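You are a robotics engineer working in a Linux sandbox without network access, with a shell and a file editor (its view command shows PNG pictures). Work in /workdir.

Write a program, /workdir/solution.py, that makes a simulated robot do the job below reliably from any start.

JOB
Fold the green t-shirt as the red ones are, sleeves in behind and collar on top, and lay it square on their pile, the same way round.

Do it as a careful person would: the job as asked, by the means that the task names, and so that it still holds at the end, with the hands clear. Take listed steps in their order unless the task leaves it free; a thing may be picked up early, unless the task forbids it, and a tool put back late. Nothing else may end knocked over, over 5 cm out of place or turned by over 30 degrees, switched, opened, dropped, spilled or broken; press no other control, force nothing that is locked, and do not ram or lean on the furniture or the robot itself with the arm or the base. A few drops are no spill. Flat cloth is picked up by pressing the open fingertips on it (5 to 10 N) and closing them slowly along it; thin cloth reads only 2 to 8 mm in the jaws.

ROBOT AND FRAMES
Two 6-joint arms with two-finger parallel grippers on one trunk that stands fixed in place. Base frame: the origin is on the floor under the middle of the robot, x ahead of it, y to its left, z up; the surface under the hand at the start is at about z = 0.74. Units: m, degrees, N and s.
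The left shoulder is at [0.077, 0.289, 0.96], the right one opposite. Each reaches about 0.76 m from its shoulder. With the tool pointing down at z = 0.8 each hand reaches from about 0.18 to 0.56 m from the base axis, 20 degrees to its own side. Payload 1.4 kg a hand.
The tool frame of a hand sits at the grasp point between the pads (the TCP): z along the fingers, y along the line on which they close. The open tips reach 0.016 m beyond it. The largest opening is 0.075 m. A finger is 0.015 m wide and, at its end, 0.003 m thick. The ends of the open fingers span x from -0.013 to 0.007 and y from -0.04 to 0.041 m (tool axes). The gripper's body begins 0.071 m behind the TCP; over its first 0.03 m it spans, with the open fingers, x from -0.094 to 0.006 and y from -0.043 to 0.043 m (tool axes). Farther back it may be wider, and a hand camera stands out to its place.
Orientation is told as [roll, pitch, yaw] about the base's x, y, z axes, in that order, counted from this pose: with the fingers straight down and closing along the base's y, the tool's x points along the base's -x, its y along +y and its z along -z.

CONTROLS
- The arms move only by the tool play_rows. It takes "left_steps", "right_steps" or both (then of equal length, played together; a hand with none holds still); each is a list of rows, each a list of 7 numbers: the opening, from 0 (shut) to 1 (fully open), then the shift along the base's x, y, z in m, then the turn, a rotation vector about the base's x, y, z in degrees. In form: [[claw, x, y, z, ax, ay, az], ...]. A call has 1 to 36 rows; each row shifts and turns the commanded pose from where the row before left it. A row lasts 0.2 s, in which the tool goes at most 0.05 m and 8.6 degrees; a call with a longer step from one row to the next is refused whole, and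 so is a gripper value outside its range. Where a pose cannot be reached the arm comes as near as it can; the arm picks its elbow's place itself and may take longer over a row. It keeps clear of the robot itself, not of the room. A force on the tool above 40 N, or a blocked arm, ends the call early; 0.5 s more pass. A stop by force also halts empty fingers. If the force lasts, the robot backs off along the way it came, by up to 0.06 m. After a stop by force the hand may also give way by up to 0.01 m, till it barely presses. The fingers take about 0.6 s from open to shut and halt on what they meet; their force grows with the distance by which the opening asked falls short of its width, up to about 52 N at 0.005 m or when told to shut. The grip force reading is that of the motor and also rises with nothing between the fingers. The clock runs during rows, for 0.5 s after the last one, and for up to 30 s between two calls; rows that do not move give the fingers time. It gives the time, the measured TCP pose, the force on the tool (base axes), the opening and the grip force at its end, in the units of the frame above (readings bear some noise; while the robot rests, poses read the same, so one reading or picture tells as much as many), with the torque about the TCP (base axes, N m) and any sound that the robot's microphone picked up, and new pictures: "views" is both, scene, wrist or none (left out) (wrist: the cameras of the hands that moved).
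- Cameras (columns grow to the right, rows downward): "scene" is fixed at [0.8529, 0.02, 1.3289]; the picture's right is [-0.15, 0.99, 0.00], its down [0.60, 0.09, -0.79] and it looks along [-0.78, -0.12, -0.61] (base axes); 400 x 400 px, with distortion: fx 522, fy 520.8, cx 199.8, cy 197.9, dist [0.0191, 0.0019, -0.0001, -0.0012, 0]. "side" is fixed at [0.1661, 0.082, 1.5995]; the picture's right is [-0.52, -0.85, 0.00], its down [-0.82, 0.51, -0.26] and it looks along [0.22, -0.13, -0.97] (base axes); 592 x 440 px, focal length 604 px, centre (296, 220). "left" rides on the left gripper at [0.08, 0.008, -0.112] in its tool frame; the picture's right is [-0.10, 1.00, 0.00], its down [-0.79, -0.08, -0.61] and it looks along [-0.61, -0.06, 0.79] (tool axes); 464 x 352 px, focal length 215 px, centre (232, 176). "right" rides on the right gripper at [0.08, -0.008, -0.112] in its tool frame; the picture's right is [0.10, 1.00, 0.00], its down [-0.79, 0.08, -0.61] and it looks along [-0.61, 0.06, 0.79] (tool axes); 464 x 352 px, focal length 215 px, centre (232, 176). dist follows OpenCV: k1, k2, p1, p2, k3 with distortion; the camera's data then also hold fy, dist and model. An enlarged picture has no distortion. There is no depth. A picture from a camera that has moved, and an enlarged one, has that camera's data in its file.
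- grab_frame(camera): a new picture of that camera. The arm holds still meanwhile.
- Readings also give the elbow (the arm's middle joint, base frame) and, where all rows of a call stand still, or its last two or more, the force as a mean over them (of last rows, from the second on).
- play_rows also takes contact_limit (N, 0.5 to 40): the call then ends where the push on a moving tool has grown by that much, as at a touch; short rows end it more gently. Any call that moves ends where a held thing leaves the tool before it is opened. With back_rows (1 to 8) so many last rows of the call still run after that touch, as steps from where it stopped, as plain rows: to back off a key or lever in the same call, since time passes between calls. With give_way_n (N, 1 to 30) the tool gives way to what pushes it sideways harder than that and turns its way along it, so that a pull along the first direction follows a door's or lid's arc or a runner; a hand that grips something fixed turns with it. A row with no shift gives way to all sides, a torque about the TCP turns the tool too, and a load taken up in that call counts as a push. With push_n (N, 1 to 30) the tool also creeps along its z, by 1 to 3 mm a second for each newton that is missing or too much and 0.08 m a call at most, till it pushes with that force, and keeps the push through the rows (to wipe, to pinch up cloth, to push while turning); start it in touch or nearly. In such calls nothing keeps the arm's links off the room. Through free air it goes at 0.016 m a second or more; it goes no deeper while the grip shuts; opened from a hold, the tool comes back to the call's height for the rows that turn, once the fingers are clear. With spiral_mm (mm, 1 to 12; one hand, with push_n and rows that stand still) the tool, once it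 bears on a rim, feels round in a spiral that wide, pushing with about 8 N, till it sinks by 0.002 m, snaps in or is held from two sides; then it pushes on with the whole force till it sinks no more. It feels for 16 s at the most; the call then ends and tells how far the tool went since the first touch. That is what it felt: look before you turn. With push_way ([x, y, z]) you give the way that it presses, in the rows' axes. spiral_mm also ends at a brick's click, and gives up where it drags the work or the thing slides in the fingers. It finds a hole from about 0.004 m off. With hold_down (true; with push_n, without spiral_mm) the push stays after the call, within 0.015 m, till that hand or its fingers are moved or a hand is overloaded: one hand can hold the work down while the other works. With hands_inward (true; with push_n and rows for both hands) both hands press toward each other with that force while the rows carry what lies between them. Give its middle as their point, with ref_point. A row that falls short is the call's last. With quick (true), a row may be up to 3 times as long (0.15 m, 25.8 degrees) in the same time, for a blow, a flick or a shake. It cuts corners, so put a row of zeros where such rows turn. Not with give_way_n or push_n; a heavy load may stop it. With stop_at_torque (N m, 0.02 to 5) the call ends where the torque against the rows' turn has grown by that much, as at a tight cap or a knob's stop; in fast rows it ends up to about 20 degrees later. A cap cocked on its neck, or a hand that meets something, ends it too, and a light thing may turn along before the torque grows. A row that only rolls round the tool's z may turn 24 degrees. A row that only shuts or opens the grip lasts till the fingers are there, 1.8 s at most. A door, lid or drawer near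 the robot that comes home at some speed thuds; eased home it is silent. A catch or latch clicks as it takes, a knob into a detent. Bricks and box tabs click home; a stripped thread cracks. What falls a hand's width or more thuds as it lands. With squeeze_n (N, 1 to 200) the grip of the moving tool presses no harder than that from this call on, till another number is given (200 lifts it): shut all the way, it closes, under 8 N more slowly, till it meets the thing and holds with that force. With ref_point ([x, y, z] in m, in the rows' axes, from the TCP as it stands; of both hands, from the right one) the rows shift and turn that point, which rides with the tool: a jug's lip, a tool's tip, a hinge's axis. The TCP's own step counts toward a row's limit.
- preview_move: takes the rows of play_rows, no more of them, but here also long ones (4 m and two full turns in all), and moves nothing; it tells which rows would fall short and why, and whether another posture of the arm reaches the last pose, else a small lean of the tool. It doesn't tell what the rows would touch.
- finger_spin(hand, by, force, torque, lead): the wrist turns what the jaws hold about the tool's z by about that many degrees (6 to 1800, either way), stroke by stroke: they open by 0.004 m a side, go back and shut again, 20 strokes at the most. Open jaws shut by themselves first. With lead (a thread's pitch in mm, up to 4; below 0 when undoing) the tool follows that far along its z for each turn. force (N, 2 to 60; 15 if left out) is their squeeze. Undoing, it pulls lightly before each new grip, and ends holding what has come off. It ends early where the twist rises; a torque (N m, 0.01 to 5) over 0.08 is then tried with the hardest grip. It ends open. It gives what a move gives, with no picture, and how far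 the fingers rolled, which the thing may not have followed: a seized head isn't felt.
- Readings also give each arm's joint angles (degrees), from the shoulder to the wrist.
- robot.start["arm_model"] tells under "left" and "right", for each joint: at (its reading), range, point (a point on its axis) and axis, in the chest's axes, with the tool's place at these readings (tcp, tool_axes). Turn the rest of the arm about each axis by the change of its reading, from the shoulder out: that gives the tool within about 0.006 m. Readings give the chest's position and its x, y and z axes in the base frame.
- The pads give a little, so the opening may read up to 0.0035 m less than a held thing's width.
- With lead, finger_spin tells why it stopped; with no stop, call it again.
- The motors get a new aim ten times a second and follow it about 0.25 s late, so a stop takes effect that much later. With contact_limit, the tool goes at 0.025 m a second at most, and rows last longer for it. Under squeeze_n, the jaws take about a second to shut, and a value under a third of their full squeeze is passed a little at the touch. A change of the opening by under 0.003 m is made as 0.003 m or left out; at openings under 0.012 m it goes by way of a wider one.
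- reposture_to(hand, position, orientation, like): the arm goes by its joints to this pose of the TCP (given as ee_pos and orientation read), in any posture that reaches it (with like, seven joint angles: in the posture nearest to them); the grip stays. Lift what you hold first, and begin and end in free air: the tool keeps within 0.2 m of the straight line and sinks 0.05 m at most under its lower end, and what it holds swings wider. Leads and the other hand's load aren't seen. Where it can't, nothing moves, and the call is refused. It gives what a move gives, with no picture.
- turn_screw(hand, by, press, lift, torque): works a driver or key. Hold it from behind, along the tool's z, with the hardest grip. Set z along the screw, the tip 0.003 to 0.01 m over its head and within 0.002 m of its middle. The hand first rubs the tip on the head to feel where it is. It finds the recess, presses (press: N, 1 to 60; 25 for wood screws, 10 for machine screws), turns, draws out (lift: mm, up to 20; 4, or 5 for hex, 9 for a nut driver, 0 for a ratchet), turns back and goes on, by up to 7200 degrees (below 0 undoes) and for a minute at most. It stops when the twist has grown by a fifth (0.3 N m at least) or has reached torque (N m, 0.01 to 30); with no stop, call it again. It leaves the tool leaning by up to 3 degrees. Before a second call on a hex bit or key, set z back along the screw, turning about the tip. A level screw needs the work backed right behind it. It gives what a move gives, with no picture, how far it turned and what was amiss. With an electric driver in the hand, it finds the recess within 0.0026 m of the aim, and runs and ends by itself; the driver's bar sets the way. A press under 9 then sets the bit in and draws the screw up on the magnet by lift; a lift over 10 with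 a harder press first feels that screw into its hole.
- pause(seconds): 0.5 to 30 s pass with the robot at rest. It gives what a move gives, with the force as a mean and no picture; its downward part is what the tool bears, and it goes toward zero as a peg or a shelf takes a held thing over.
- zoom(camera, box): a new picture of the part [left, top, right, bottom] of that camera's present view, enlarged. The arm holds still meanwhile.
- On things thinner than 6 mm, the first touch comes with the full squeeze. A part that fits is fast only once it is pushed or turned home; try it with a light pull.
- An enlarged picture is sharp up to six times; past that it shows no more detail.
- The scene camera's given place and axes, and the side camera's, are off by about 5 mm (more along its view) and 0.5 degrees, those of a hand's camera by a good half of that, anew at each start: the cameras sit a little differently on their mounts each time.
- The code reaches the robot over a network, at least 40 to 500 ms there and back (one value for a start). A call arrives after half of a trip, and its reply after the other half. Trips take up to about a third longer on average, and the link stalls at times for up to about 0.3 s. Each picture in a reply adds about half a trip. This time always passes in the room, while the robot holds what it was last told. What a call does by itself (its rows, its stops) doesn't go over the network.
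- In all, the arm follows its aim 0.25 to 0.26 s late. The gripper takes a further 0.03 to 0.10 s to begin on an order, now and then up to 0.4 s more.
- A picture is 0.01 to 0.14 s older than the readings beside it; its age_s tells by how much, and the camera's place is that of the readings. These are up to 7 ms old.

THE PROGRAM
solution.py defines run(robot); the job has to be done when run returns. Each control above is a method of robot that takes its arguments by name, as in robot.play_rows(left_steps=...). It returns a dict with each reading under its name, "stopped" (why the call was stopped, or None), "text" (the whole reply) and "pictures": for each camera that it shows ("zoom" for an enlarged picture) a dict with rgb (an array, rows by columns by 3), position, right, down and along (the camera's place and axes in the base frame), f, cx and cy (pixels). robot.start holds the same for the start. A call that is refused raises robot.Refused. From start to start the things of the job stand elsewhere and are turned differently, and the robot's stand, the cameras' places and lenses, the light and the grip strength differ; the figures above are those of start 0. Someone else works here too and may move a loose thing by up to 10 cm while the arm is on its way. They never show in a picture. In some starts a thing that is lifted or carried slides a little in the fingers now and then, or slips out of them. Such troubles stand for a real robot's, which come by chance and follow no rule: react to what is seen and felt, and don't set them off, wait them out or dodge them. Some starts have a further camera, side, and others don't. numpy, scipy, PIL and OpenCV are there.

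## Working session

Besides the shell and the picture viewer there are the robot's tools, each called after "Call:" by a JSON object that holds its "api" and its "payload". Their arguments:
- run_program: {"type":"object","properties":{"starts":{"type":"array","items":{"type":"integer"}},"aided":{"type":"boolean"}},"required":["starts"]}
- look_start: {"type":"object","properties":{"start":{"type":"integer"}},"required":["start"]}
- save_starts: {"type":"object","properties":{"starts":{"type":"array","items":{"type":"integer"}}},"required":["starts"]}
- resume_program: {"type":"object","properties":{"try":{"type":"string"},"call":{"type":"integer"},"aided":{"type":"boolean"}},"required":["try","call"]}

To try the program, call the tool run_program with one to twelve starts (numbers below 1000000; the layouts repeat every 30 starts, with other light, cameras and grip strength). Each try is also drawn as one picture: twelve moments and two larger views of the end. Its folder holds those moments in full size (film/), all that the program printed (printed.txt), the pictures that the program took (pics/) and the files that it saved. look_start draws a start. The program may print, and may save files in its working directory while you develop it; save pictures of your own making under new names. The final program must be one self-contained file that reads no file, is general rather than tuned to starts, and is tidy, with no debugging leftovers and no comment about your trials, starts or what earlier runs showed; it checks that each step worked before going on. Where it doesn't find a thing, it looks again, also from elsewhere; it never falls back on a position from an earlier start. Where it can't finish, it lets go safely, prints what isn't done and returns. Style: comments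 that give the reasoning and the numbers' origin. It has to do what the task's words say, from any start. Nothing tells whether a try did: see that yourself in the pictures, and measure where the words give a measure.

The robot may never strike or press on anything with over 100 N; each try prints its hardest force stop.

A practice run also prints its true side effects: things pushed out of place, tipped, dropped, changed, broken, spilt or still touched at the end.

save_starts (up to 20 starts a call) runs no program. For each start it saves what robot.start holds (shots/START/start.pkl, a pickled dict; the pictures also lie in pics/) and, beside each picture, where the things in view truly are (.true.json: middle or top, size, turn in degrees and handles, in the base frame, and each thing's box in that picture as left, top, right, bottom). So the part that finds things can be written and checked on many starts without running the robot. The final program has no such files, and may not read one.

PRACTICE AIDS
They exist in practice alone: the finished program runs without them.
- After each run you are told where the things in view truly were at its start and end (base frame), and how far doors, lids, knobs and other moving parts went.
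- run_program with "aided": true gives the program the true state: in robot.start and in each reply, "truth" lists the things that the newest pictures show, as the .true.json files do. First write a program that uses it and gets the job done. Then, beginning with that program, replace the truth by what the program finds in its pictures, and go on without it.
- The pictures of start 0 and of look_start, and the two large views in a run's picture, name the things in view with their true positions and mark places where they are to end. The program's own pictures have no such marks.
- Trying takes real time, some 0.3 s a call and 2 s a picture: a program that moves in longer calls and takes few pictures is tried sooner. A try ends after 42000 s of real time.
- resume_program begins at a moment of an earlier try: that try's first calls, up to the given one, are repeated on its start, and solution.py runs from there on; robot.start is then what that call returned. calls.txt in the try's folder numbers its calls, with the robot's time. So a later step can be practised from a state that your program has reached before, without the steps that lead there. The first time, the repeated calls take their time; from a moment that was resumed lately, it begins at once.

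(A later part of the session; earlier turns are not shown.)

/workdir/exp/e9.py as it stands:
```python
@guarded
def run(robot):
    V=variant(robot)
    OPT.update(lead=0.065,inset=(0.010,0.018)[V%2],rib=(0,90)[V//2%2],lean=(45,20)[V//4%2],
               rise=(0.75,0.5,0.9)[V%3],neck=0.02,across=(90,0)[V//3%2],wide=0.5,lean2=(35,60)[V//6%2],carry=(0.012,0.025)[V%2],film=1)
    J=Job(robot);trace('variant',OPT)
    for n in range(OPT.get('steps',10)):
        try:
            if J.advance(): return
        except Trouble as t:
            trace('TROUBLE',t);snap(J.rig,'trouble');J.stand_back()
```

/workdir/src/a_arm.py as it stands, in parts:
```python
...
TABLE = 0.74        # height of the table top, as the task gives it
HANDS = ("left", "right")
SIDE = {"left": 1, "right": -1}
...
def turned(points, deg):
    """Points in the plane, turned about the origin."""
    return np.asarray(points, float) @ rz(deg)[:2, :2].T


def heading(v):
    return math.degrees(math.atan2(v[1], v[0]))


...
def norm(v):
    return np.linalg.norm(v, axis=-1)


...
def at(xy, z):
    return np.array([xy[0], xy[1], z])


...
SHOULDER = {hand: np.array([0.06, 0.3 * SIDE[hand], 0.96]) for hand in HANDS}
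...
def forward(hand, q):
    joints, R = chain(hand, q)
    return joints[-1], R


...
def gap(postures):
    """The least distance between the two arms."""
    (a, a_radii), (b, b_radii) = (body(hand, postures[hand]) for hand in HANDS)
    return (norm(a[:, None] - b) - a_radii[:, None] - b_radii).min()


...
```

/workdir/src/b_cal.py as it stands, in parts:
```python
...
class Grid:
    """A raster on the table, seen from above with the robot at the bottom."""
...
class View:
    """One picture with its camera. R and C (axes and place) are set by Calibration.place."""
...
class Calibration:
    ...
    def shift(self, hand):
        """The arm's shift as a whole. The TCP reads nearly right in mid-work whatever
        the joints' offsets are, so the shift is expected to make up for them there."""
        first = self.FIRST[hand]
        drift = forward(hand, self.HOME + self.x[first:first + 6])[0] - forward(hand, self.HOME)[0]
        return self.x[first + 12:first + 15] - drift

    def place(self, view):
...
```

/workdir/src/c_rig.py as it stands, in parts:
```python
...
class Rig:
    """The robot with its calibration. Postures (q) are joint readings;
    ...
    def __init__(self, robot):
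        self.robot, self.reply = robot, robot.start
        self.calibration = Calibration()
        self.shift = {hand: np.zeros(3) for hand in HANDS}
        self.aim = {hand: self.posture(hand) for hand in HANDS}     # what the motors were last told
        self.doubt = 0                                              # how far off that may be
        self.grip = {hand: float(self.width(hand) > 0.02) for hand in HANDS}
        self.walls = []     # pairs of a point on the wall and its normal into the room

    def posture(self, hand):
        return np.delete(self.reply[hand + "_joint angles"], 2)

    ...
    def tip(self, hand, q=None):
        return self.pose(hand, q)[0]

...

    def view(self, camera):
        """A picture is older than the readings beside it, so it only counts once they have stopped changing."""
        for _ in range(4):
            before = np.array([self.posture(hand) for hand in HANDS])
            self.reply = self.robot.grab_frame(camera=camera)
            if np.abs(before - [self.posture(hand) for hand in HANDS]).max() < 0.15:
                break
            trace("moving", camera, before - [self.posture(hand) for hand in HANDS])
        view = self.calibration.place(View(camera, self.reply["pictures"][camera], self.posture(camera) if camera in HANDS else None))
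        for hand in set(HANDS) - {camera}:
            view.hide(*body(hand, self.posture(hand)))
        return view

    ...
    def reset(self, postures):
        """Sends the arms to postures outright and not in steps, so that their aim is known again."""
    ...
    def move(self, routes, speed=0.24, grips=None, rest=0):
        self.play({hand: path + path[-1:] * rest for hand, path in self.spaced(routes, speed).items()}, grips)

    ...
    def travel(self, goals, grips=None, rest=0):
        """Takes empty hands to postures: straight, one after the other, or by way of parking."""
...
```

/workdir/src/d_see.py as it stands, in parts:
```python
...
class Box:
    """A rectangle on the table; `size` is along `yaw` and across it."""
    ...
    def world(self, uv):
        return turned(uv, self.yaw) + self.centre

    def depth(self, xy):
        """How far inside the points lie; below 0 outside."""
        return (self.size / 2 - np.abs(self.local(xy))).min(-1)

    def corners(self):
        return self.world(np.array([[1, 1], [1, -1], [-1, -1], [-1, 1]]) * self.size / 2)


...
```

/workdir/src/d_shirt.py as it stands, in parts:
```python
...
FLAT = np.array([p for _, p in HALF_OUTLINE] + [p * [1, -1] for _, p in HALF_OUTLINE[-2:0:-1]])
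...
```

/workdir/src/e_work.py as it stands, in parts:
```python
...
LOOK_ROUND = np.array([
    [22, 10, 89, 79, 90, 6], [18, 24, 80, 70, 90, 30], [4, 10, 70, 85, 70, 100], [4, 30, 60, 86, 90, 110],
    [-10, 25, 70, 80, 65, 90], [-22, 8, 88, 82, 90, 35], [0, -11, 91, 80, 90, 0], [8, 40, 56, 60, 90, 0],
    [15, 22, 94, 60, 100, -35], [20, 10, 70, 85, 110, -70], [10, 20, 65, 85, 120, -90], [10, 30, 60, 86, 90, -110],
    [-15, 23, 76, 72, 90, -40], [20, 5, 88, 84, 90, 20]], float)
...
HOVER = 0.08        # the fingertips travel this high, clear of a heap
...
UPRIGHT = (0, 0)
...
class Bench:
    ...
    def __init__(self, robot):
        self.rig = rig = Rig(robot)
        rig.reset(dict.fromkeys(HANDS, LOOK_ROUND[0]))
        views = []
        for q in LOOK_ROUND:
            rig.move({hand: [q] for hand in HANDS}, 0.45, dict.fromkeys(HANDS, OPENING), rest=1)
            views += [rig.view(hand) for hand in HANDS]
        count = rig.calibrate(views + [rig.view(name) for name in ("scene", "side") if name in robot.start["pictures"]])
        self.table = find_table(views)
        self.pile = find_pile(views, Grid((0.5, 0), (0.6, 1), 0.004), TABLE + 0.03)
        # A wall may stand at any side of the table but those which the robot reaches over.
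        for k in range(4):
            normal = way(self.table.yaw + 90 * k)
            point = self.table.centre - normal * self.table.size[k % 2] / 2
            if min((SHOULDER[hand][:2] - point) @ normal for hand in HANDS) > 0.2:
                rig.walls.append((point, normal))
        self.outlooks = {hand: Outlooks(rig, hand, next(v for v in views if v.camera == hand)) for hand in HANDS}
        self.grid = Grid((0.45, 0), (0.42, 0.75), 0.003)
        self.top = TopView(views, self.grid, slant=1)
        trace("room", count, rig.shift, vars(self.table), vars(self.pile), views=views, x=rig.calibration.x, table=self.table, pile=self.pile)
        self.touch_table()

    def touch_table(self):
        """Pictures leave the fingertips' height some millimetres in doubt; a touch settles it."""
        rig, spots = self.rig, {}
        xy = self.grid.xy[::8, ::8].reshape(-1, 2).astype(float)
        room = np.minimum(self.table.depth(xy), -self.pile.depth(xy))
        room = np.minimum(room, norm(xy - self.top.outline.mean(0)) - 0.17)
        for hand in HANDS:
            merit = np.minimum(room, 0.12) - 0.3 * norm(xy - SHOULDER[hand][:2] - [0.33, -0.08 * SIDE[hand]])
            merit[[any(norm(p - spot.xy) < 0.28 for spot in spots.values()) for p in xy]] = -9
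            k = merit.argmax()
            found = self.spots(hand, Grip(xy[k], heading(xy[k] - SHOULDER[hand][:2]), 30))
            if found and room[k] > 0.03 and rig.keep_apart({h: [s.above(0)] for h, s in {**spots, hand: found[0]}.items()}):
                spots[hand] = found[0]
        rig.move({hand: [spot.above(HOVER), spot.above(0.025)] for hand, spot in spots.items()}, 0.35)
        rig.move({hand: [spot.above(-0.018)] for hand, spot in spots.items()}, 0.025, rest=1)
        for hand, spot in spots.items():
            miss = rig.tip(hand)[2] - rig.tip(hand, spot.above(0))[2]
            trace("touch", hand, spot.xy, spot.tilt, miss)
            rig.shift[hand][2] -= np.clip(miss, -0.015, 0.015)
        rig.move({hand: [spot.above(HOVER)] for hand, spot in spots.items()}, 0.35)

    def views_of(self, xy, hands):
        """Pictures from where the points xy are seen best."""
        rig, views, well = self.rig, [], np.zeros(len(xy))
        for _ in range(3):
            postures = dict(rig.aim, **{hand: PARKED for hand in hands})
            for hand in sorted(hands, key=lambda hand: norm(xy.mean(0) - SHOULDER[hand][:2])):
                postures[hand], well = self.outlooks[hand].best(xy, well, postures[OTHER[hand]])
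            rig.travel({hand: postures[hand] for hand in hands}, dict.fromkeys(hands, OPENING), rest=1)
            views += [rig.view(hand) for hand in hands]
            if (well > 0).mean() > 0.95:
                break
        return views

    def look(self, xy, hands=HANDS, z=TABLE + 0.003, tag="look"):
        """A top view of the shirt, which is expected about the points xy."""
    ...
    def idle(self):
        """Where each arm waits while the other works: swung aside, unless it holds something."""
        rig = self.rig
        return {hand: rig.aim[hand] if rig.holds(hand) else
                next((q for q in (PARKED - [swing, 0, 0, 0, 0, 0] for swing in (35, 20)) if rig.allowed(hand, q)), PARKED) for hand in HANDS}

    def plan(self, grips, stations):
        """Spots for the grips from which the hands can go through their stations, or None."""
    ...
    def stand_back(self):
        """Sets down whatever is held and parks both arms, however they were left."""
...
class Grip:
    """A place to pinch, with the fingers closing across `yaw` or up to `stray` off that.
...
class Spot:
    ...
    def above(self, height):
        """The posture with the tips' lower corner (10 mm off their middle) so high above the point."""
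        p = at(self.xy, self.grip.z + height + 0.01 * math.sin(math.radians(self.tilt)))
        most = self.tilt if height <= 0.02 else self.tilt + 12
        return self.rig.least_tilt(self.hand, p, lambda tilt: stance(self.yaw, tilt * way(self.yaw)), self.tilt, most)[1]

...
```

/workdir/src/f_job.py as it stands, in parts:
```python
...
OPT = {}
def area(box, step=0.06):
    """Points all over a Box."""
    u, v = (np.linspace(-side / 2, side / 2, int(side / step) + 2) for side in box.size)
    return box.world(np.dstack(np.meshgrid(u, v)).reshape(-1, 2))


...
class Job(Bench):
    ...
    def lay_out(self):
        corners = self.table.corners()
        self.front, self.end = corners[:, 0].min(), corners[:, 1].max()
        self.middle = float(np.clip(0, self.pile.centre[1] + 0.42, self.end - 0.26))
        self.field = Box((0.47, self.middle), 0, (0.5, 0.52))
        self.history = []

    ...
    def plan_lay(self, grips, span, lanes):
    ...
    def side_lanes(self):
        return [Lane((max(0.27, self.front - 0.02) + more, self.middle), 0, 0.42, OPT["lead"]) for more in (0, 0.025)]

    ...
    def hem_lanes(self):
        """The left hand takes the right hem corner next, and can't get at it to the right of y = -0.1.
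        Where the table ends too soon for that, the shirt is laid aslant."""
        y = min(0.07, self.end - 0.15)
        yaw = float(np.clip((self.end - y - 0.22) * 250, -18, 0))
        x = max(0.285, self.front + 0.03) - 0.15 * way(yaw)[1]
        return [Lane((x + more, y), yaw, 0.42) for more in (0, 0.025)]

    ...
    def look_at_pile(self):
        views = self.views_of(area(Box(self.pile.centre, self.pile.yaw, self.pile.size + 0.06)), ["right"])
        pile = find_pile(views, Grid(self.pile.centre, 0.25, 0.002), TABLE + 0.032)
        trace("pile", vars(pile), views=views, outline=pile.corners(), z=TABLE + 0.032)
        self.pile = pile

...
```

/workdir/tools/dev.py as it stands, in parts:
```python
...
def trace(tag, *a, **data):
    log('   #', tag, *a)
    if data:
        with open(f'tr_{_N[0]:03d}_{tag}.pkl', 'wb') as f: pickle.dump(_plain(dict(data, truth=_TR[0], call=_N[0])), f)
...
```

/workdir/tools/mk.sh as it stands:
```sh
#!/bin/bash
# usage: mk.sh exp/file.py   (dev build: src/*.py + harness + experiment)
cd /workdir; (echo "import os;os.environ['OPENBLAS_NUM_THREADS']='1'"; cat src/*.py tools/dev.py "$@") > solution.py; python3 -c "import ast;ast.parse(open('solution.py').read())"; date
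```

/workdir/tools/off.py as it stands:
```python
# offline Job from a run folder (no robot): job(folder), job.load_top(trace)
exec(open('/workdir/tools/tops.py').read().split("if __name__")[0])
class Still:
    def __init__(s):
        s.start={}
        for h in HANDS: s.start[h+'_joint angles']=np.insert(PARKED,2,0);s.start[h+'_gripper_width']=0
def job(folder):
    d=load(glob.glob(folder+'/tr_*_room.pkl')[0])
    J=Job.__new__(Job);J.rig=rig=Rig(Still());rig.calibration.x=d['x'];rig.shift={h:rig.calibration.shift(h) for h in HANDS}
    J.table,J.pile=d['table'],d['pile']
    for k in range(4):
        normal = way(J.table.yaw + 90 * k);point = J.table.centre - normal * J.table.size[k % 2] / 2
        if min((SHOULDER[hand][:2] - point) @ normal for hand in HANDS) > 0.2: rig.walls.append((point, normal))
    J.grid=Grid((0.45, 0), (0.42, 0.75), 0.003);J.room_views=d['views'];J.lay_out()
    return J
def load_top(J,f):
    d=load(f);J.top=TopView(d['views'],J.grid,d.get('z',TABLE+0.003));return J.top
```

```bash
cd /workdir && python3 - <<'E'
p='/workdir/src/e_work.py';s=open(p).read()
s=s.replace('''        self.grid = Grid((0.45, 0), (0.42, 0.75), 0.003)
''','''        corners = self.table.corners()
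        low, high = np.maximum(corners.min(0) - 0.1, (-0.1, -0.95)), np.minimum(corners.max(0) + 0.1, (0.95, 0.8))
        self.grid = Grid((low + high) / 2, (high - low) / 2, 0.003)
''')
open(p,'w').write(s)
E
cat > /tmp/t6.py <<'E'
exec(open('/workdir/tools/off.py').read())
import time
def synth(px,py):
    J=Job.__new__(Job);J.rig=rig=Rig(Still());J.pile=Box((px,py),0,(.22,.18));J.table=Box((px+.185,py+.35),0,(.79,1.12))
    rig.walls=[(np.array([0,py-.21]),np.array([0,1.])),(np.array([px+.58,0]),np.array([-1.,0]))];J.lay_out();return J
OPT.update(lead=0.065)
if __name__=='__main__':
  for px,py in [(.36,-.68),(.36,-.63),(.36,-.48),(.41,-.73),(.41,-.68),(.41,-.43),(.46,-.73),(.46,-.58),(.51,-.73)]:
    J=synth(px,py);lane=J.hem_lanes()[0];out=f'{px} {py} mid {J.middle:.2f} E {lane.centre} psi {lane.yaw:.0f}'
    x=max(.27,J.front)+.27
    for T in (-8,0,8):
        c=[np.array([x,J.middle])+turned([0,s*.135],T) for s in (1,-1)]
        sp,ln=J.plan_lay({'left':Grip(c[0],-135),'right':Grip(c[1],135)},.275,J.hem_lanes())
        out+=f' hem:{"%.2f"%ln.run if sp else "NO"}'
    for T in (0,6,13):
        b=Box(lane.world([-.015,0]),lane.yaw,(0,0))
        hem=b.world([.011,-.141]);tip=hem+turned([.31,-.045],lane.yaw+T)
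        sp,ln=J.plan_lay({'left':Grip(hem,lane.yaw+45),'right':Grip(tip,lane.yaw+110)},.325,J.side_lanes())
        out+=f' side{hem if T==0 else ""}:{"%.2f/%d"%(ln.run,sum(s.cost for s in sp.values())) if sp else "NO"}'
    print(out)
E
time python3 /tmp/t6.py
```

```text
0.36 -0.68 mid -0.03 E [0.324 0.07 ] psi -15 hem:0.42 hem:0.42 hem:0.42 side[ 0.283 -0.065]:0.48/23 side:0.48/33 side:0.48/42
0.36 -0.63 mid 0.00 E [0.292 0.07 ] psi -2 hem:0.48 hem:0.48 hem:0.48 side[ 0.281 -0.071]:0.48/54 side:0.48/68 side:NO
0.36 -0.48 mid 0.00 E [0.285 0.07 ] psi 0 hem:0.48 hem:0.48 hem:0.48 side[ 0.281 -0.071]:0.48/57 side:0.48/82 side:NO
0.41 -0.73 mid -0.08 E [0.33 0.03] psi -18 hem:0.39 hem:0.39 hem:0.39 side[ 0.284 -0.103]:0.48/0 side:0.48/25 side:0.48/46
0.41 -0.68 mid -0.03 E [0.324 0.07 ] psi -15 hem:0.42 hem:0.42 hem:0.42 side[ 0.283 -0.065]:0.48/23 side:0.48/33 side:0.48/42
0.41 -0.43 mid 0.00 E [0.285 0.07 ] psi 0 hem:0.48 hem:0.48 hem:0.48 side[ 0.281 -0.071]:0.48/57 side:0.48/82 side:NO
0.46 -0.73 mid -0.08 E [0.33 0.03] psi -18 hem:0.39 hem:0.39 hem:0.39 side[ 0.284 -0.103]:0.48/0 side:0.48/25 side:0.48/46
0.46 -0.58 mid 0.00 E [0.285 0.07 ] psi 0 hem:0.48 hem:0.48 hem:0.48 side[ 0.281 -0.071]:0.48/57 side:0.48/82 side:NO
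0.51 -0.73 mid -0.08 E [0.375 0.03 ] psi -18 hem:0.35 hem:0.35 hem:0.35 side[ 0.329 -0.103]:0.48/49 side:0.48/57 side:0.48/72
real	0m16.425s
user	0m16.339s
sys	0m0.061s
```

```bash
cd /workdir && sed -i 's/y = min(0.07, self.end - 0.15)/y = min(0.05, self.end - 0.15)/; s/\* 250, -18, 0))/* 220, -16, -7))/; s/x = max(0.285, self.front + 0.03) - 0.15/x = max(0.28, self.front + 0.03) - 0.15/' src/f_job.py && python3 /tmp/t6.py
```

```text
0.36 -0.68 mid -0.03 E [0.303 0.05 ] psi -9 hem:0.45 hem:0.45 hem:0.45 side[ 0.277 -0.089]:0.48/29 side:0.48/40 side:0.48/93
0.36 -0.63 mid 0.00 E [0.298 0.05 ] psi -7 hem:0.46 hem:0.46 hem:0.46 side[ 0.277 -0.089]:0.48/33 side:0.48/44 side:0.48/94
0.36 -0.48 mid 0.00 E [0.298 0.05 ] psi -7 hem:0.46 hem:0.46 hem:0.46 side[ 0.277 -0.089]:0.48/33 side:0.48/44 side:0.48/94
0.41 -0.73 mid -0.08 E [0.32 0.03] psi -15 hem:0.41 hem:0.41 hem:0.41 side[ 0.279 -0.105]:0.48/0 side:0.48/25 side:0.48/50
0.41 -0.68 mid -0.03 E [0.303 0.05 ] psi -9 hem:0.45 hem:0.45 hem:0.45 side[ 0.277 -0.089]:0.48/29 side:0.48/40 side:0.48/93
0.41 -0.43 mid 0.00 E [0.298 0.05 ] psi -7 hem:0.46 hem:0.46 hem:0.46 side[ 0.277 -0.089]:0.48/33 side:0.48/44 side:0.48/94
0.46 -0.73 mid -0.08 E [0.32 0.03] psi -15 hem:0.41 hem:0.41 hem:0.41 side[ 0.279 -0.105]:0.48/0 side:0.48/25 side:0.48/50
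0.46 -0.58 mid 0.00 E [0.298 0.05 ] psi -7 hem:0.46 hem:0.46 hem:0.46 side[ 0.277 -0.089]:0.48/33 side:0.48/44 side:0.48/94
0.51 -0.73 mid -0.08 E [0.37 0.03] psi -15 hem:0.36 hem:0.36 hem:0.36 side[ 0.329 -0.105]:0.48/54 side:0.48/60 side:0.48/80
```

```bash
cd /workdir && python3 - <<'E'
p='/workdir/tools/mock.py';s=open(p).read()
s=s.replace("else: b=Box((0.14,y+0.11),-55,(0,0));M.shape=np.vstack([b.world(FLAT[1:6]),[[0.27,y-0.22]]])",
 "else: b=Box((max(.27,J.front)+.28,y),176,(0,0));M.shape=b.world(np.c_[FLAT[:,0].clip(None,.3),FLAT[:,1]])")
open(p,'w').write(s)
p='/workdir/exp/e9.py';s=open(p).read()
s=s.replace("    J=Job(robot)","    r=Rig(robot);r.reset({'left':LOOK_ROUND[0]});assert np.abs(r.posture('left')-LOOK_ROUND[0]).max()<4\n    J=Job(robot)")
open(p,'w').write(s)
E
tools/mk.sh exp/e9.py; for l in 0 2; do echo == $l; python3 tools/mock.py $l 2>&1 | tail -8; grep '#' /tmp/mock/log.txt | grep -e after -e TROU -e end -e 'no plan'| cut -c1-150; done
```

```text
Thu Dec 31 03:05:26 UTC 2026
== 0
time 173.79999999999998 calls 139 cpu 7.151699272
   # after_start 2 0.0326
   # after_spread 2 0.0992
   # after_hem 2 0.1401
   # after_side 2 0.1402
   # after_over 2 0.1073
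   # after_strip 2 0.0733
   # after_half 2 0.0395
   # end 1 0.0356
   # end (array([-0.004,  0.002]), np.float64(-0.010701105730134941), array([0.205, 0.169]))
== 2
time 174.39999999999995 calls 141 cpu 6.717794942
   # after_start 2 0.0326
   # after_spread 2 0.1061
   # after_hem 2 0.1429
   # after_side 2 0.1445
   # after_over 2 0.1065
   # after_strip 2 0.0727
   # after_half 2 0.0394
   # end 1 0.0354
   # end (array([-0.   ,  0.011]), np.float64(-0.10102698384719133), array([0.204, 0.168]))
```

Call:
{"api": "run_program", "payload": {"starts": [0,1,2,3,4,5,6,7,8,9,15,21], "aided": true}}

```text
start 0: the program ran to its end; ended at 4 s after 5 calls; force stops 0; side effects: none; picture: runs/013_start0/film.png
truly, at the start (base frame, m): green t-shirt middle [0.445, 0.033, 0.767], its own corners (two of the hem, then the upper outer ends) [[0.434, 0.119, 0.742], [0.435, 0.077, 0.742], [0.497, -0.016, 0.741], [0.393, 0.094, 0.751]], the middle of its top edge [0.438, 0.127, 0.743], 24% lying open; folded red t-shirt middle [0.41, -0.431, 0.771], turned -89.0 degrees; folded red t-shirt middle [0.42, -0.427, 0.75], turned -91.0 degrees
truly, at the end (base frame, m): green t-shirt middle [0.445, 0.033, 0.767], its own corners (two of the hem, then the upper outer ends) [[0.434, 0.119, 0.742], [0.435, 0.077, 0.742], [0.497, -0.016, 0.741], [0.393, 0.094, 0.751]], the middle of its top edge [0.438, 0.127, 0.743], 24% lying open; folded red t-shirt middle [0.41, -0.431, 0.771], turned -89.0 degrees; folded red t-shirt middle [0.42, -0.427, 0.75], turned -91.0 degrees
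EXC KeyError('left_joint angles')

start 1: the program ran to its end; ended at 6 s after 5 calls; force stops 0; side effects: none; picture: runs/013_start1/film.png
truly, at the start (base frame, m): green t-shirt middle [0.377, -0.067, 0.767], its own corners (two of the hem, then the upper outer ends) [[0.355, 0.018, 0.742], [0.362, -0.024, 0.742], [0.434, -0.11, 0.741], [0.318, -0.012, 0.751]], the middle of its top edge [0.359, 0.025, 0.743], 24% lying open; folded red t-shirt middle [0.36, -0.481, 0.771], turned -89.0 degrees; folded red t-shirt middle [0.37, -0.477, 0.75], turned -91.0 degrees
truly, at the end (base frame, m): green t-shirt middle [0.377, -0.067, 0.767], its own corners (two of the hem, then the upper outer ends) [[0.355, 0.018, 0.742], [0.362, -0.024, 0.742], [0.434, -0.11, 0.741], [0.318, -0.012, 0.751]], the middle of its top edge [0.359, 0.025, 0.743], 24% lying open; folded red t-shirt middle [0.36, -0.481, 0.771], turned -89.0 degrees; folded red t-shirt middle [0.37, -0.477, 0.75], turned -91.0 degrees
EXC KeyError('left_joint angles')

start 2: the program ran to its end; ended at 6 s after 5 calls; force stops 0; side effects: none; picture: runs/013_start2/film.png
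truly, at the start (base frame, m): green t-shirt middle [0.47, -0.303, 0.767], its own corners (two of the hem, then the upper outer ends) [[0.451, -0.218, 0.742], [0.456, -0.26, 0.742], [0.525, -0.347, 0.741], [0.413, -0.246, 0.751]], the middle of its top edge [0.454, -0.211, 0.743], 24% lying open
truly, at the end (base frame, m): green t-shirt middle [0.47, -0.303, 0.767], its own corners (two of the hem, then the upper outer ends) [[0.451, -0.218, 0.742], [0.456, -0.26, 0.742], [0.525, -0.347, 0.741], [0.413, -0.246, 0.751]], the middle of its top edge [0.454, -0.211, 0.743], 24% lying open
EXC KeyError('left_joint angles')

start 3: the program ran to its end; ended at 5 s after 5 calls; force stops 0; side effects: none; picture: runs/013_start3/film.png
truly, at the start (base frame, m): green t-shirt middle [0.383, -0.029, 0.767], its own corners (two of the hem, then the upper outer ends) [[0.382, 0.058, 0.742], [0.378, 0.016, 0.742], [0.428, -0.084, 0.741], [0.339, 0.038, 0.751]], the middle of its top edge [0.387, 0.064, 0.743], 24% lying open; folded red t-shirt middle [0.41, -0.431, 0.771], turned -89.0 degrees; folded red t-shirt middle [0.42, -0.427, 0.75], turned -91.0 degrees
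truly, at the end (base frame, m): green t-shirt middle [0.383, -0.029, 0.767], its own corners (two of the hem, then the upper outer ends) [[0.382, 0.058, 0.742], [0.378, 0.016, 0.742], [0.428, -0.084, 0.741], [0.339, 0.038, 0.751]], the middle of its top edge [0.387, 0.064, 0.743], 24% lying open; folded red t-shirt middle [0.41, -0.431, 0.771], turned -89.0 degrees; folded red t-shirt middle [0.42, -0.427, 0.75], turned -91.0 degrees
EXC KeyError('left_joint angles')

start 4: the program ran to its end; ended at 5 s after 5 calls; force stops 0; side effects: none; picture: runs/013_start4/film.png
truly, at the start (base frame, m): green t-shirt middle [0.371, -0.178, 0.767], its own corners (two of the hem, then the upper outer ends) [[0.358, -0.092, 0.742], [0.36, -0.134, 0.742], [0.424, -0.225, 0.741], [0.318, -0.118, 0.751]], the middle of its top edge [0.362, -0.085, 0.743], 24% lying open
truly, at the end (base frame, m): green t-shirt middle [0.371, -0.178, 0.767], its own corners (two of the hem, then the upper outer ends) [[0.358, -0.092, 0.742], [0.36, -0.134, 0.742], [0.424, -0.225, 0.741], [0.318, -0.118, 0.751]], the middle of its top edge [0.362, -0.085, 0.743], 24% lying open
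EXC KeyError('left_joint angles')

start 5: the program ran to its end; ended at 6 s after 5 calls; force stops 0; side effects: none; picture: runs/013_start5/film.png
truly, at the start (base frame, m): green t-shirt middle [0.418, -0.192, 0.767], its own corners (two of the hem, then the upper outer ends) [[0.427, -0.106, 0.742], [0.419, -0.147, 0.742], [0.457, -0.252, 0.741], [0.382, -0.121, 0.751]], the middle of its top edge [0.433, -0.1, 0.743], 24% lying open; folded red t-shirt middle [0.36, -0.581, 0.771], turned -89.0 degrees; folded red t-shirt middle [0.37, -0.577, 0.75], turned -91.0 degrees
truly, at the end (base frame, m): green t-shirt middle [0.418, -0.192, 0.767], its own corners (two of the hem, then the upper outer ends) [[0.427, -0.106, 0.742], [0.419, -0.147, 0.742], [0.457, -0.252, 0.741], [0.382, -0.121, 0.751]], the middle of its top edge [0.433, -0.1, 0.743], 24% lying open
EXC KeyError('left_joint angles')

start 6: the program ran to its end; ended at 6 s after 5 calls; force stops 0; side effects: none; picture: runs/013_start6/film.png
truly, at the start (base frame, m): green t-shirt middle [0.385, -0.218, 0.767], its own corners (two of the hem, then the upper outer ends) [[0.382, -0.131, 0.742], [0.379, -0.173, 0.742], [0.432, -0.272, 0.741], [0.339, -0.152, 0.751]], the middle of its top edge [0.386, -0.124, 0.743], 24% lying open; folded red t-shirt middle [0.36, -0.681, 0.771], turned -89.0 degrees; folded red t-shirt middle [0.37, -0.677, 0.75], turned -91.0 degrees
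truly, at the end (base frame, m): green t-shirt middle [0.385, -0.218, 0.767], its own corners (two of the hem, then the upper outer ends) [[0.382, -0.131, 0.742], [0.379, -0.173, 0.742], [0.432, -0.272, 0.741], [0.339, -0.152, 0.751]], the middle of its top edge [0.386, -0.124, 0.743], 24% lying open
EXC KeyError('left_joint angles')

start 7: the program ran to its end; ended at 5 s after 5 calls; force stops 0; side effects: none; picture: runs/013_start7/film.png
truly, at the start (base frame, m): green t-shirt middle [0.397, -0.072, 0.767], its own corners (two of the hem, then the upper outer ends) [[0.41, 0.014, 0.742], [0.399, -0.027, 0.742], [0.433, -0.133, 0.741], [0.364, 0.002, 0.751]], the middle of its top edge [0.416, 0.02, 0.743], 24% lying open; folded red t-shirt middle [0.41, -0.531, 0.771], turned -89.0 degrees; folded red t-shirt middle [0.42, -0.527, 0.75], turned -91.0 degrees
truly, at the end (base frame, m): green t-shirt middle [0.397, -0.072, 0.767], its own corners (two of the hem, then the upper outer ends) [[0.41, 0.014, 0.742], [0.399, -0.027, 0.742], [0.433, -0.133, 0.741], [0.364, 0.002, 0.751]], the middle of its top edge [0.416, 0.02, 0.743], 24% lying open; folded red t-shirt middle [0.41, -0.531, 0.771], turned -89.0 degrees; folded red t-shirt middle [0.42, -0.527, 0.75], turned -91.0 degrees
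EXC KeyError('left_joint angles')

start 8: the program ran to its end; ended at 5 s after 5 calls; force stops 0; side effects: none; picture: runs/013_start8/film.png
truly, at the start (base frame, m): green t-shirt middle [0.362, -0.208, 0.767], its own corners (two of the hem, then the upper outer ends) [[0.366, -0.121, 0.742], [0.36, -0.162, 0.742], [0.405, -0.265, 0.741], [0.322, -0.138, 0.751]], the middle of its top edge [0.371, -0.114, 0.743], 24% lying open; folded red t-shirt middle [0.41, -0.681, 0.771], turned -89.0 degrees
truly, at the end (base frame, m): green t-shirt middle [0.362, -0.208, 0.767], its own corners (two of the hem, then the upper outer ends) [[0.366, -0.121, 0.742], [0.36, -0.162, 0.742], [0.405, -0.265, 0.741], [0.322, -0.138, 0.751]], the middle of its top edge [0.371, -0.114, 0.743], 24% lying open
EXC KeyError('left_joint angles')

start 9: the program ran to its end; ended at 4 s after 5 calls; force stops 0; side effects: none; picture: runs/013_start9/film.png
truly, at the start (base frame, m): green t-shirt middle [0.344, -0.028, 0.767], its own corners (two of the hem, then the upper outer ends) [[0.376, 0.053, 0.742], [0.357, 0.016, 0.742], [0.365, -0.096, 0.741], [0.329, 0.051, 0.751]], the middle of its top edge [0.384, 0.057, 0.743], 24% lying open; folded red t-shirt middle [0.36, -0.481, 0.771], turned -89.0 degrees; folded red t-shirt middle [0.37, -0.477, 0.75], turned -91.0 degrees
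truly, at the end (base frame, m): green t-shirt middle [0.344, -0.028, 0.767], its own corners (two of the hem, then the upper outer ends) [[0.376, 0.053, 0.742], [0.357, 0.016, 0.742], [0.365, -0.096, 0.741], [0.329, 0.051, 0.751]], the middle of its top edge [0.384, 0.057, 0.743], 24% lying open; folded red t-shirt middle [0.36, -0.481, 0.771], turned -89.0 degrees; folded red t-shirt middle [0.37, -0.477, 0.75], turned -91.0 degrees
EXC KeyError('left_joint angles')

start 15: the program ran to its end; ended at 5 s after 5 calls; force stops 0; side effects: none; picture: runs/013_start15/film.png
truly, at the start (base frame, m): green t-shirt middle [0.388, 0.025, 0.767], its own corners (two of the hem, then the upper outer ends) [[0.356, 0.106, 0.742], [0.368, 0.065, 0.742], [0.45, -0.011, 0.741], [0.323, 0.072, 0.751]], the middle of its top edge [0.359, 0.114, 0.743], 24% lying open; folded red t-shirt middle [0.41, -0.431, 0.771], turned -89.0 degrees; folded red t-shirt middle [0.42, -0.427, 0.75], turned -91.0 degrees
truly, at the end (base frame, m): green t-shirt middle [0.388, 0.025, 0.767], its own corners (two of the hem, then the upper outer ends) [[0.356, 0.106, 0.742], [0.368, 0.065, 0.742], [0.45, -0.011, 0.741], [0.323, 0.072, 0.751]], the middle of its top edge [0.359, 0.114, 0.743], 24% lying open; folded red t-shirt middle [0.41, -0.431, 0.771], turned -89.0 degrees; folded red t-shirt middle [0.42, -0.427, 0.75], turned -91.0 degrees
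EXC KeyError('left_joint angles')

start 21: the program ran to its end; ended at 4 s after 5 calls; force stops 0; side effects: none; picture: runs/013_start21/film.png
truly, at the start (base frame, m): green t-shirt middle [0.409, -0.04, 0.767], its own corners (two of the hem, then the upper outer ends) [[0.399, 0.046, 0.742], [0.4, 0.004, 0.742], [0.46, -0.09, 0.741], [0.359, 0.022, 0.751]], the middle of its top edge [0.404, 0.053, 0.743], 24% lying open; folded red t-shirt middle [0.41, -0.431, 0.771], turned -89.0 degrees
truly, at the end (base frame, m): green t-shirt middle [0.409, -0.04, 0.767], its own corners (two of the hem, then the upper outer ends) [[0.399, 0.046, 0.742], [0.4, 0.004, 0.742], [0.46, -0.09, 0.741], [0.359, 0.022, 0.751]], the middle of its top edge [0.404, 0.053, 0.743], 24% lying open; folded red t-shirt middle [0.41, -0.431, 0.771], turned -89.0 degrees; folded red t-shirt middle [0.42, -0.427, 0.75], turned -91.0 degrees
EXC KeyError('left_joint angles')
```

```bash
cd /workdir && head -12 runs/013_start0/log.txt | cut -c1-400; cat runs/013_start0/calls.txt | cut -c1-300; ls runs/013_start0/pics; cat runs/013_start0/pics/*5*.json | head -40; grep -n "def view" -A14 old/src_012/c_rig.py; grep -n "def wrist_views" -A8 old/src_012/c_rig.py
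```

```text
   T {'own_corners': [[0.434, 0.119, 0.742], [0.435, 0.077, 0.742], [0.497, -0.016, 0.741], [0.393, 0.094, 0.751]], 'neck': [0.438, 0.127, 0.743], 'lies_open': 0.24, 'top_z': 0.816}
1 [1.0|2] reposture_to
   # reset left [ 0.   0.3 -0.2 -0.2  0.1  0.3]
2 [1.8|3] reposture_to
   # reset left [ 0.1  0.4 -0.2 -0.3  0.1  0.4]
3 [2.7|5] reposture_to
   # reset right [ 0.1  0.5 -0.3  0.3  0.2  0.1]
4 [3.9|7] play_rows l2:[0.321 0.19  0.998] F[-0.3, -0.6, 0.8] w0.0307 r2:[ 0.32  -0.19   0.999] F[2.1, 0.6, 1.3] w0.0301
5 [0.0|8] grab_frame
Traceback (most recent call last):
  File "solution.py", line 1523, in run
    try: f(Recorder(robot))
1 1.0 s reposture_to
2 1.8 s reposture_to
3 2.7 s reposture_to
4 3.9 s play_rows
5 4.0 s grab_frame
000_left.json
000_left.png
000_right.json
000_right.png
000_scene.json
000_scene.png
000_side.json
000_side.png
005_left.json
005_left.png
{"position": [0.2428, 0.2207, 1.1067], "right": [0.366, 0.9306, 0.0002], "down": [0.7144, -0.2811, 0.6408], "along": [0.5963, -0.2345, -0.7677], "f": 214.6, "cx": 232.0, "cy": 176.0, "age_s": 0.047}97:    def view(self, camera, picture=None):
98-        if picture is None:
99-            picture = self.robot.grab_frame(camera=camera)["pictures"][camera]
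100-        view = self.calibration.place(View(camera, picture, self.posture(camera) if camera in HANDS else None))
101-        for hand in set(HANDS) - {camera}:
102-            view.hide(*body(hand, self.posture(hand)))
103-        return view
104-
105-    def wrist_views(self):
106-        """The hand cameras' pictures that came with the last move."""
107-        return [self.view(hand, self.reply["pictures"][hand]) for hand in HANDS if hand in self.reply["pictures"]]
108-
109-    def rows(self, hand, postures, grips):
110-        poses = [forward(hand, q) for q in (self.aim[hand], *postures)]
111-        return [[float(grip), *(p1 - p0).tolist(), *Rotation.from_matrix(R1 @ R0.T).as_rotvec(degrees=True).tolist()]
105:    def wrist_views(self):
106-        """The hand cameras' pictures that came with the last move."""
107-        return [self.view(hand, self.reply["pictures"][hand]) for hand in HANDS if hand in self.reply["pictures"]]
108-
109-    def rows(self, hand, postures, grips):
110-        poses = [forward(hand, q) for q in (self.aim[hand], *postures)]
111-        return [[float(grip), *(p1 - p0).tolist(), *Rotation.from_matrix(R1 @ R0.T).as_rotvec(degrees=True).tolist()]
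112-                for (p0, R0), (p1, R1), grip in zip(poses, poses[1:], grips)]
113-
```

```bash
cd /workdir && python3 - <<'E'
p='/workdir/src/c_rig.py';s=open(p).read()
a=s.index('    def view(self, camera):');b=s.index('        for hand in set(HANDS) - {camera}:')
s=s[:a]+'''    def mount(self, hand, picture):
        """Where a picture puts the camera, in the axes of the hand as it was last read."""
        p, R = forward(hand, self.posture(hand))
        return R.T @ (picture["position"] - p)

    def view(self, camera):
        """A picture is older than the place given with it, so it only counts once the hand has come to rest."""
        for _ in range(4):
            picture = self.robot.grab_frame(camera=camera)["pictures"][camera]
            if camera not in HANDS or norm(self.mount(camera, picture) - self.mounts[camera]) < 0.003:
                break
            trace("moving", camera, self.mount(camera, picture) - self.mounts[camera])
            self.reply = self.robot.pause(seconds=0.5)
        view = self.calibration.place(View(camera, picture, self.posture(camera) if camera in HANDS else None))
'''+s[b:]
s=s.replace('''        self.walls = []     # pairs''','''        self.mounts = {hand: self.mount(hand, robot.start["pictures"][hand]) for hand in HANDS}
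        self.walls = []     # pairs''')
open(p,'w').write(s)
p='/workdir/tools/mock.py';s=open(p).read()
s=s.replace("def grab_frame(s,camera): return s.reply([camera])","def grab_frame(s,camera): return dict(pictures=s.reply([camera])['pictures'])")
open(p,'w').write(s)
p='/workdir/tools/off.py';s=open(p).read()
s=s.replace("s.start={}","s.start={'pictures':{h:{'position':np.zeros(3)} for h in HANDS}}")
open(p,'w').write(s)
p='/workdir/exp/e9.py';s=open(p).read()
s=s.replace("    r=Rig(robot);r.reset({'left':LOOK_ROUND[0]});assert np.abs(r.posture('left')-LOOK_ROUND[0]).max()<4\n","")
open(p,'w').write(s)
E
cat > exp/e9t.py <<'E'
@guarded
def run(robot):
    J=Job(robot)
    J.look(area(Box(J.top.outline.mean(0),0,(0.3,0.3))),tag='heap')
    J.stand_back()
    J.look_at_pile()
    J.rig.travel(J.idle())
E
tools/mk.sh exp/e9t.py; python3 tools/mock.py 0
```

```text
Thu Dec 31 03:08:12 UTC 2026
time 41.6 calls 57 cpu 1.752763715
```

Call:
{"api": "run_program", "payload": {"starts": [2]}}

```text
start 2: the program ran to its end; ended at 72 s after 61 calls; force stops 0; side effects: none; picture: runs/014_start2/film.png
truly, at the start (base frame, m): green t-shirt middle [0.47, -0.303, 0.767], its own corners (two of the hem, then the upper outer ends) [[0.451, -0.218, 0.742], [0.456, -0.26, 0.742], [0.525, -0.347, 0.741], [0.413, -0.246, 0.751]], the middle of its top edge [0.454, -0.211, 0.743], 24% lying open
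truly, at the end (base frame, m): green t-shirt middle [0.47, -0.303, 0.767], its own corners (two of the hem, then the upper outer ends) [[0.451, -0.218, 0.742], [0.456, -0.26, 0.742], [0.525, -0.347, 0.741], [0.413, -0.246, 0.751]], the middle of its top edge [0.454, -0.211, 0.743], 24% lying open
```

```bash
cd /workdir; grep -v grab_frame runs/014_start2/log.txt | tail -42 | cut -c1-190; grep -c moving runs/014_start2/log.txt
```

```text
1 [1.3|2] reposture_to
   # reset left [ 0.1  0.5 -0.7  0.1  0.3  0.4]
2 [2.7|4] reposture_to
   # reset right [-0.1 -0.4  0.3 -0.1 -0.3  0. ]
3 [4.4|6] play_rows l2:[0.32  0.19  0.999] F[1.7, -0.6, 0.5] w0.03 r2:[ 0.319 -0.19   1.   ] F[0.3, -0.5, 0.1] w0.0304
6 [6.7|10] play_rows l3:[0.402 0.167 0.958] F[-3.1, 0.4, -1.1] w0.03 r3:[ 0.399 -0.166  0.959] F[-2.3, -1.2, -0.4] w0.0304
9 [9.5|16] play_rows l6:[0.415 0.178 1.113] F[1.9, 0.1, 1.5] w0.03 r6:[ 0.414 -0.179  1.112] F[-0.5, -0.6, -1.2] w0.0304
12 [11.9|20] play_rows l3:[0.486 0.228 1.008] F[4.5, -0.2, 2.4] w0.03 r3:[ 0.487 -0.229  1.005] F[-7.0, -0.9, -3.7] w0.0304
15 [14.3|25] play_rows l3:[0.473 0.26  1.031] F[-1.9, -0.8, -1.5] w0.03 r3:[ 0.474 -0.263  1.027] F[1.7, 0.0, 0.3] w0.0304
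18 [16.9|30] play_rows l4:[0.33  0.381 1.014] F[2.7, 0.3, -0.3] w0.03 r4:[ 0.334 -0.381  1.014] F[1.9, -1.1, 0.8] w0.0304
21 [19.5|35] play_rows l4:[0.301 0.299 1.08 ] F[-3.2, 2.1, -5.9] w0.03 r4:[ 0.303 -0.301  1.08 ] F[-0.3, -0.9, -1.1] w0.0304
24 [22.2|40] play_rows l5:[0.554 0.233 0.961] F[10.0, -1.4, 2.7] w0.03 r5:[ 0.548 -0.233  0.954] F[6.9, 1.6, 2.4] w0.0304
27 [24.7|45] play_rows l4:[0.41  0.263 0.914] F[8.1, -1.3, 1.2] w0.03 r4:[ 0.407 -0.265  0.913] F[8.4, 2.9, 0.1] w0.0304
30 [27.4|50] play_rows l4:[0.408 0.274 1.107] F[-1.2, 0.2, -1.9] w0.03 r4:[ 0.41  -0.273  1.107] F[-1.4, -0.4, -1.8] w0.0304
33 [29.7|55] play_rows l3:[0.454 0.353 1.095] F[-5.3, 0.2, -4.4] w0.03 r3:[ 0.455 -0.353  1.092] F[-3.4, -0.2, -1.5] w0.0304
36 [32.2|61] play_rows l3:[0.487 0.267 1.009] F[-5.0, 0.7, -1.7] w0.03 r3:[ 0.488 -0.268  1.008] F[-8.4, -1.1, -4.2] w0.0304
39 [35.1|67] play_rows l6:[0.419 0.426 0.979] F[1.8, 1.4, 0.6] w0.03 r6:[ 0.419 -0.426  0.98 ] F[-1.3, 0.3, -1.3] w0.0304
42 [37.7|72] play_rows l4:[0.303 0.191 1.029] F[0.9, -0.1, 0.1] w0.03 r4:[ 0.302 -0.194  1.026] F[-0.1, -0.1, 0.5] w0.0304
   # room 1429 {'left': array([-0.014,  0.005,  0.008]), 'right': array([-0.008, -0.001,  0.004])} {'centre': array([ 0.692, -0.296]), 'yaw': 0, 'size': array([0.8 , 0.96])} {'centre': array
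47 [51.3|118] play_rows l6:[0.421 0.07  0.785] F[0.2, -0.1, 2.7] w0.03
48 [54.1|123] play_rows l10:[0.423 0.072 0.758] F[0.7, 0.3, 8.1] w0.03
   # touch left [0.422 0.068] 0 0.003540071475864104
49 [55.5|125] play_rows l2:[0.421 0.074 0.836] F[0.3, -0.3, -2.2] w0.03
50 [58.2|129] play_rows l9:[0.39  0.024 0.997] F[-1.1, 1.4, -1.0] w0.03 r9:[ 0.283 -0.386  1.223] F[2.1, 1.2, -2.5] w0.0304
   # moving right [ 0.002 -0.003 -0.002]
53 [60.4|134] pause
   # heap 2 0.0327
55 [62.4|138] play_rows l3:[0.389 0.024 1.002] F[-8.8, 7.5, -6.0] w0.0452 r3:[ 0.28  -0.384  1.228] F[2.9, 3.1, -5.2] w0.0452
56 [63.8|140] play_rows l3:[0.389 0.024 1.003] F[-2.1, 0.8, -1.1] w0.0452 r3:[ 0.28  -0.383  1.228] F[0.0, -0.1, -0.6] w0.0452
57 [65.4|145] reposture_to
   # reset right [-0.4 -0.5 -0.1  1.   0.  -1.3]
58 [67.0|148] reposture_to
   # reset left [ 0.   0.2 -0.1 -1.1  0.5  0.6]
59 [69.1|152] play_rows r6:[ 0.503 -0.53   1.217] F[0.1, -0.2, 0.6] w0.0304
   # pile {'centre': array([ 0.507, -0.728]), 'yaw': 1.3803361654281616, 'size': array([0.208, 0.186])}
61 [71.6|157] play_rows l6:[0.244 0.454 1.037] F[4.0, 3.8, 4.3] w0.0452 r6:[ 0.246 -0.456  1.039] F[3.2, -1.3, 2.6] w0.0304
1
```

```bash
cd /workdir && python3 - <<'E'
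p='/workdir/src/e_work.py';s=open(p).read()
a=s.index('    def touch_table(self):');b=s.index('    def views_of(')
s=s[:a]+'''    def touch_table(self, hands):
        """Pictures leave the fingertips' height some millimetres in doubt; a touch settles it."""
        rig, spots = self.rig, {}
        xy = self.grid.xy[::8, ::8].reshape(-1, 2).astype(float)
        room = np.minimum(self.table.depth(xy), -self.pile.depth(xy))
        room = np.minimum(room, norm(xy - self.top.outline.mean(0)) - 0.17)
        for hand in hands:
            merit = np.minimum(room, 0.12) - 0.3 * norm(xy - SHOULDER[hand][:2] - [0.33, -0.08 * SIDE[hand]])
            for k in np.argsort(-merit)[:40:4]:
                found = self.plan({hand: Grip(xy[k], heading(xy[k] - SHOULDER[hand][:2]), 30)}, {hand: [(at(xy[k], TABLE + HOVER), 0, UPRIGHT)]})
                if found and room[k] > 0.03:
                    spots.update(found)
                    break
        if len(spots) == 2 and gap({hand: spot.above(0) for hand, spot in spots.items()}) < 0.06:
            for hand in hands:
                self.touch_table([hand])
        elif spots:
            rig.travel({**self.idle(), **{hand: spot.above(HOVER) for hand, spot in spots.items()}})
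            rig.move({hand: [spot.above(0.025), spot.above(-0.018)] for hand, spot in spots.items()}, 0.025, rest=1)
            for hand, spot in spots.items():
                miss = rig.tip(hand)[2] - rig.tip(hand, spot.above(0))[2]
                trace("touch", hand, spot.xy, spot.tilt, miss)
                rig.shift[hand][2] -= np.clip(miss, -0.015, 0.015)
            rig.move({hand: [spot.above(HOVER)] for hand, spot in spots.items()}, 0.35)

'''+s[b:]
s=s.replace("        self.touch_table()\n","        self.touch_table(HANDS)\n")
s=s.replace('''            rig.travel({**self.idle(), **{hand: spot.above(HOVER) for hand, spot in spots.items()}})
            rig.move({hand: [spot.above(0.025), spot.above(-0.018)] for hand, spot in spots.items()}, 0.025, rest=1)
''','''            rig.travel({**self.idle(), **{hand: spot.above(0.03) for hand, spot in spots.items()}})
            rig.move({hand: [spot.above(-0.018)] for hand, spot in spots.items()}, 0.025, rest=1)
''')
s=s.replace('''            rig.travel({**self.idle(), **{hand: spot.above(0.03) for hand, spot in spots.items()}})
''','''            rig.travel({**self.idle(), **{hand: spot.above(HOVER) for hand, spot in spots.items()}})
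            rig.move({hand: [spot.above(0.025)] for hand, spot in spots.items()})
''')
open(p,'w').write(s)
E
tools/mk.sh exp/e9.py; for l in 0 2 27; do echo == $l; python3 tools/mock.py $l 2>&1 | tail -8; grep '#' /tmp/mock/log.txt | grep -e touch -e TROU -e end -e 'no plan'| cut -c1-150; done
```

```text
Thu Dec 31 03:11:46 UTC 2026
== 0
time 172.39999999999998 calls 139 cpu 4.839350345
   # touch left [0.398 0.316] 0 3.3306690738754696e-16
   # touch right [ 0.374 -0.236] 0 1.1102230246251565e-16
   # end 1 0.0356
   # end (array([-0.004,  0.002]), np.float64(-0.010701105730134941), array([0.205, 0.169]))
== 2
time 179.79999999999993 calls 145 cpu 4.192650981
   # touch left [0.422 0.068] 0 -2.220446049250313e-16
   # touch right [ 0.422 -0.004] 0 -4.440892098500626e-16
   # end 1 0.0354
   # end (array([-0.   ,  0.011]), np.float64(-0.10102698384719133), array([0.204, 0.168]))
== 27
time 178.99999999999997 calls 143 cpu 4.444487045
   # touch left [0.398 0.068] 0 1.1102230246251565e-16
   # touch right [ 0.374 -0.076] 0 4.440892098500626e-16
   # end 1 0.0367
   # end (array([-0.003,  0.01 ]), np.float64(-0.1961375109176231), array([0.21, 0.17]))
```

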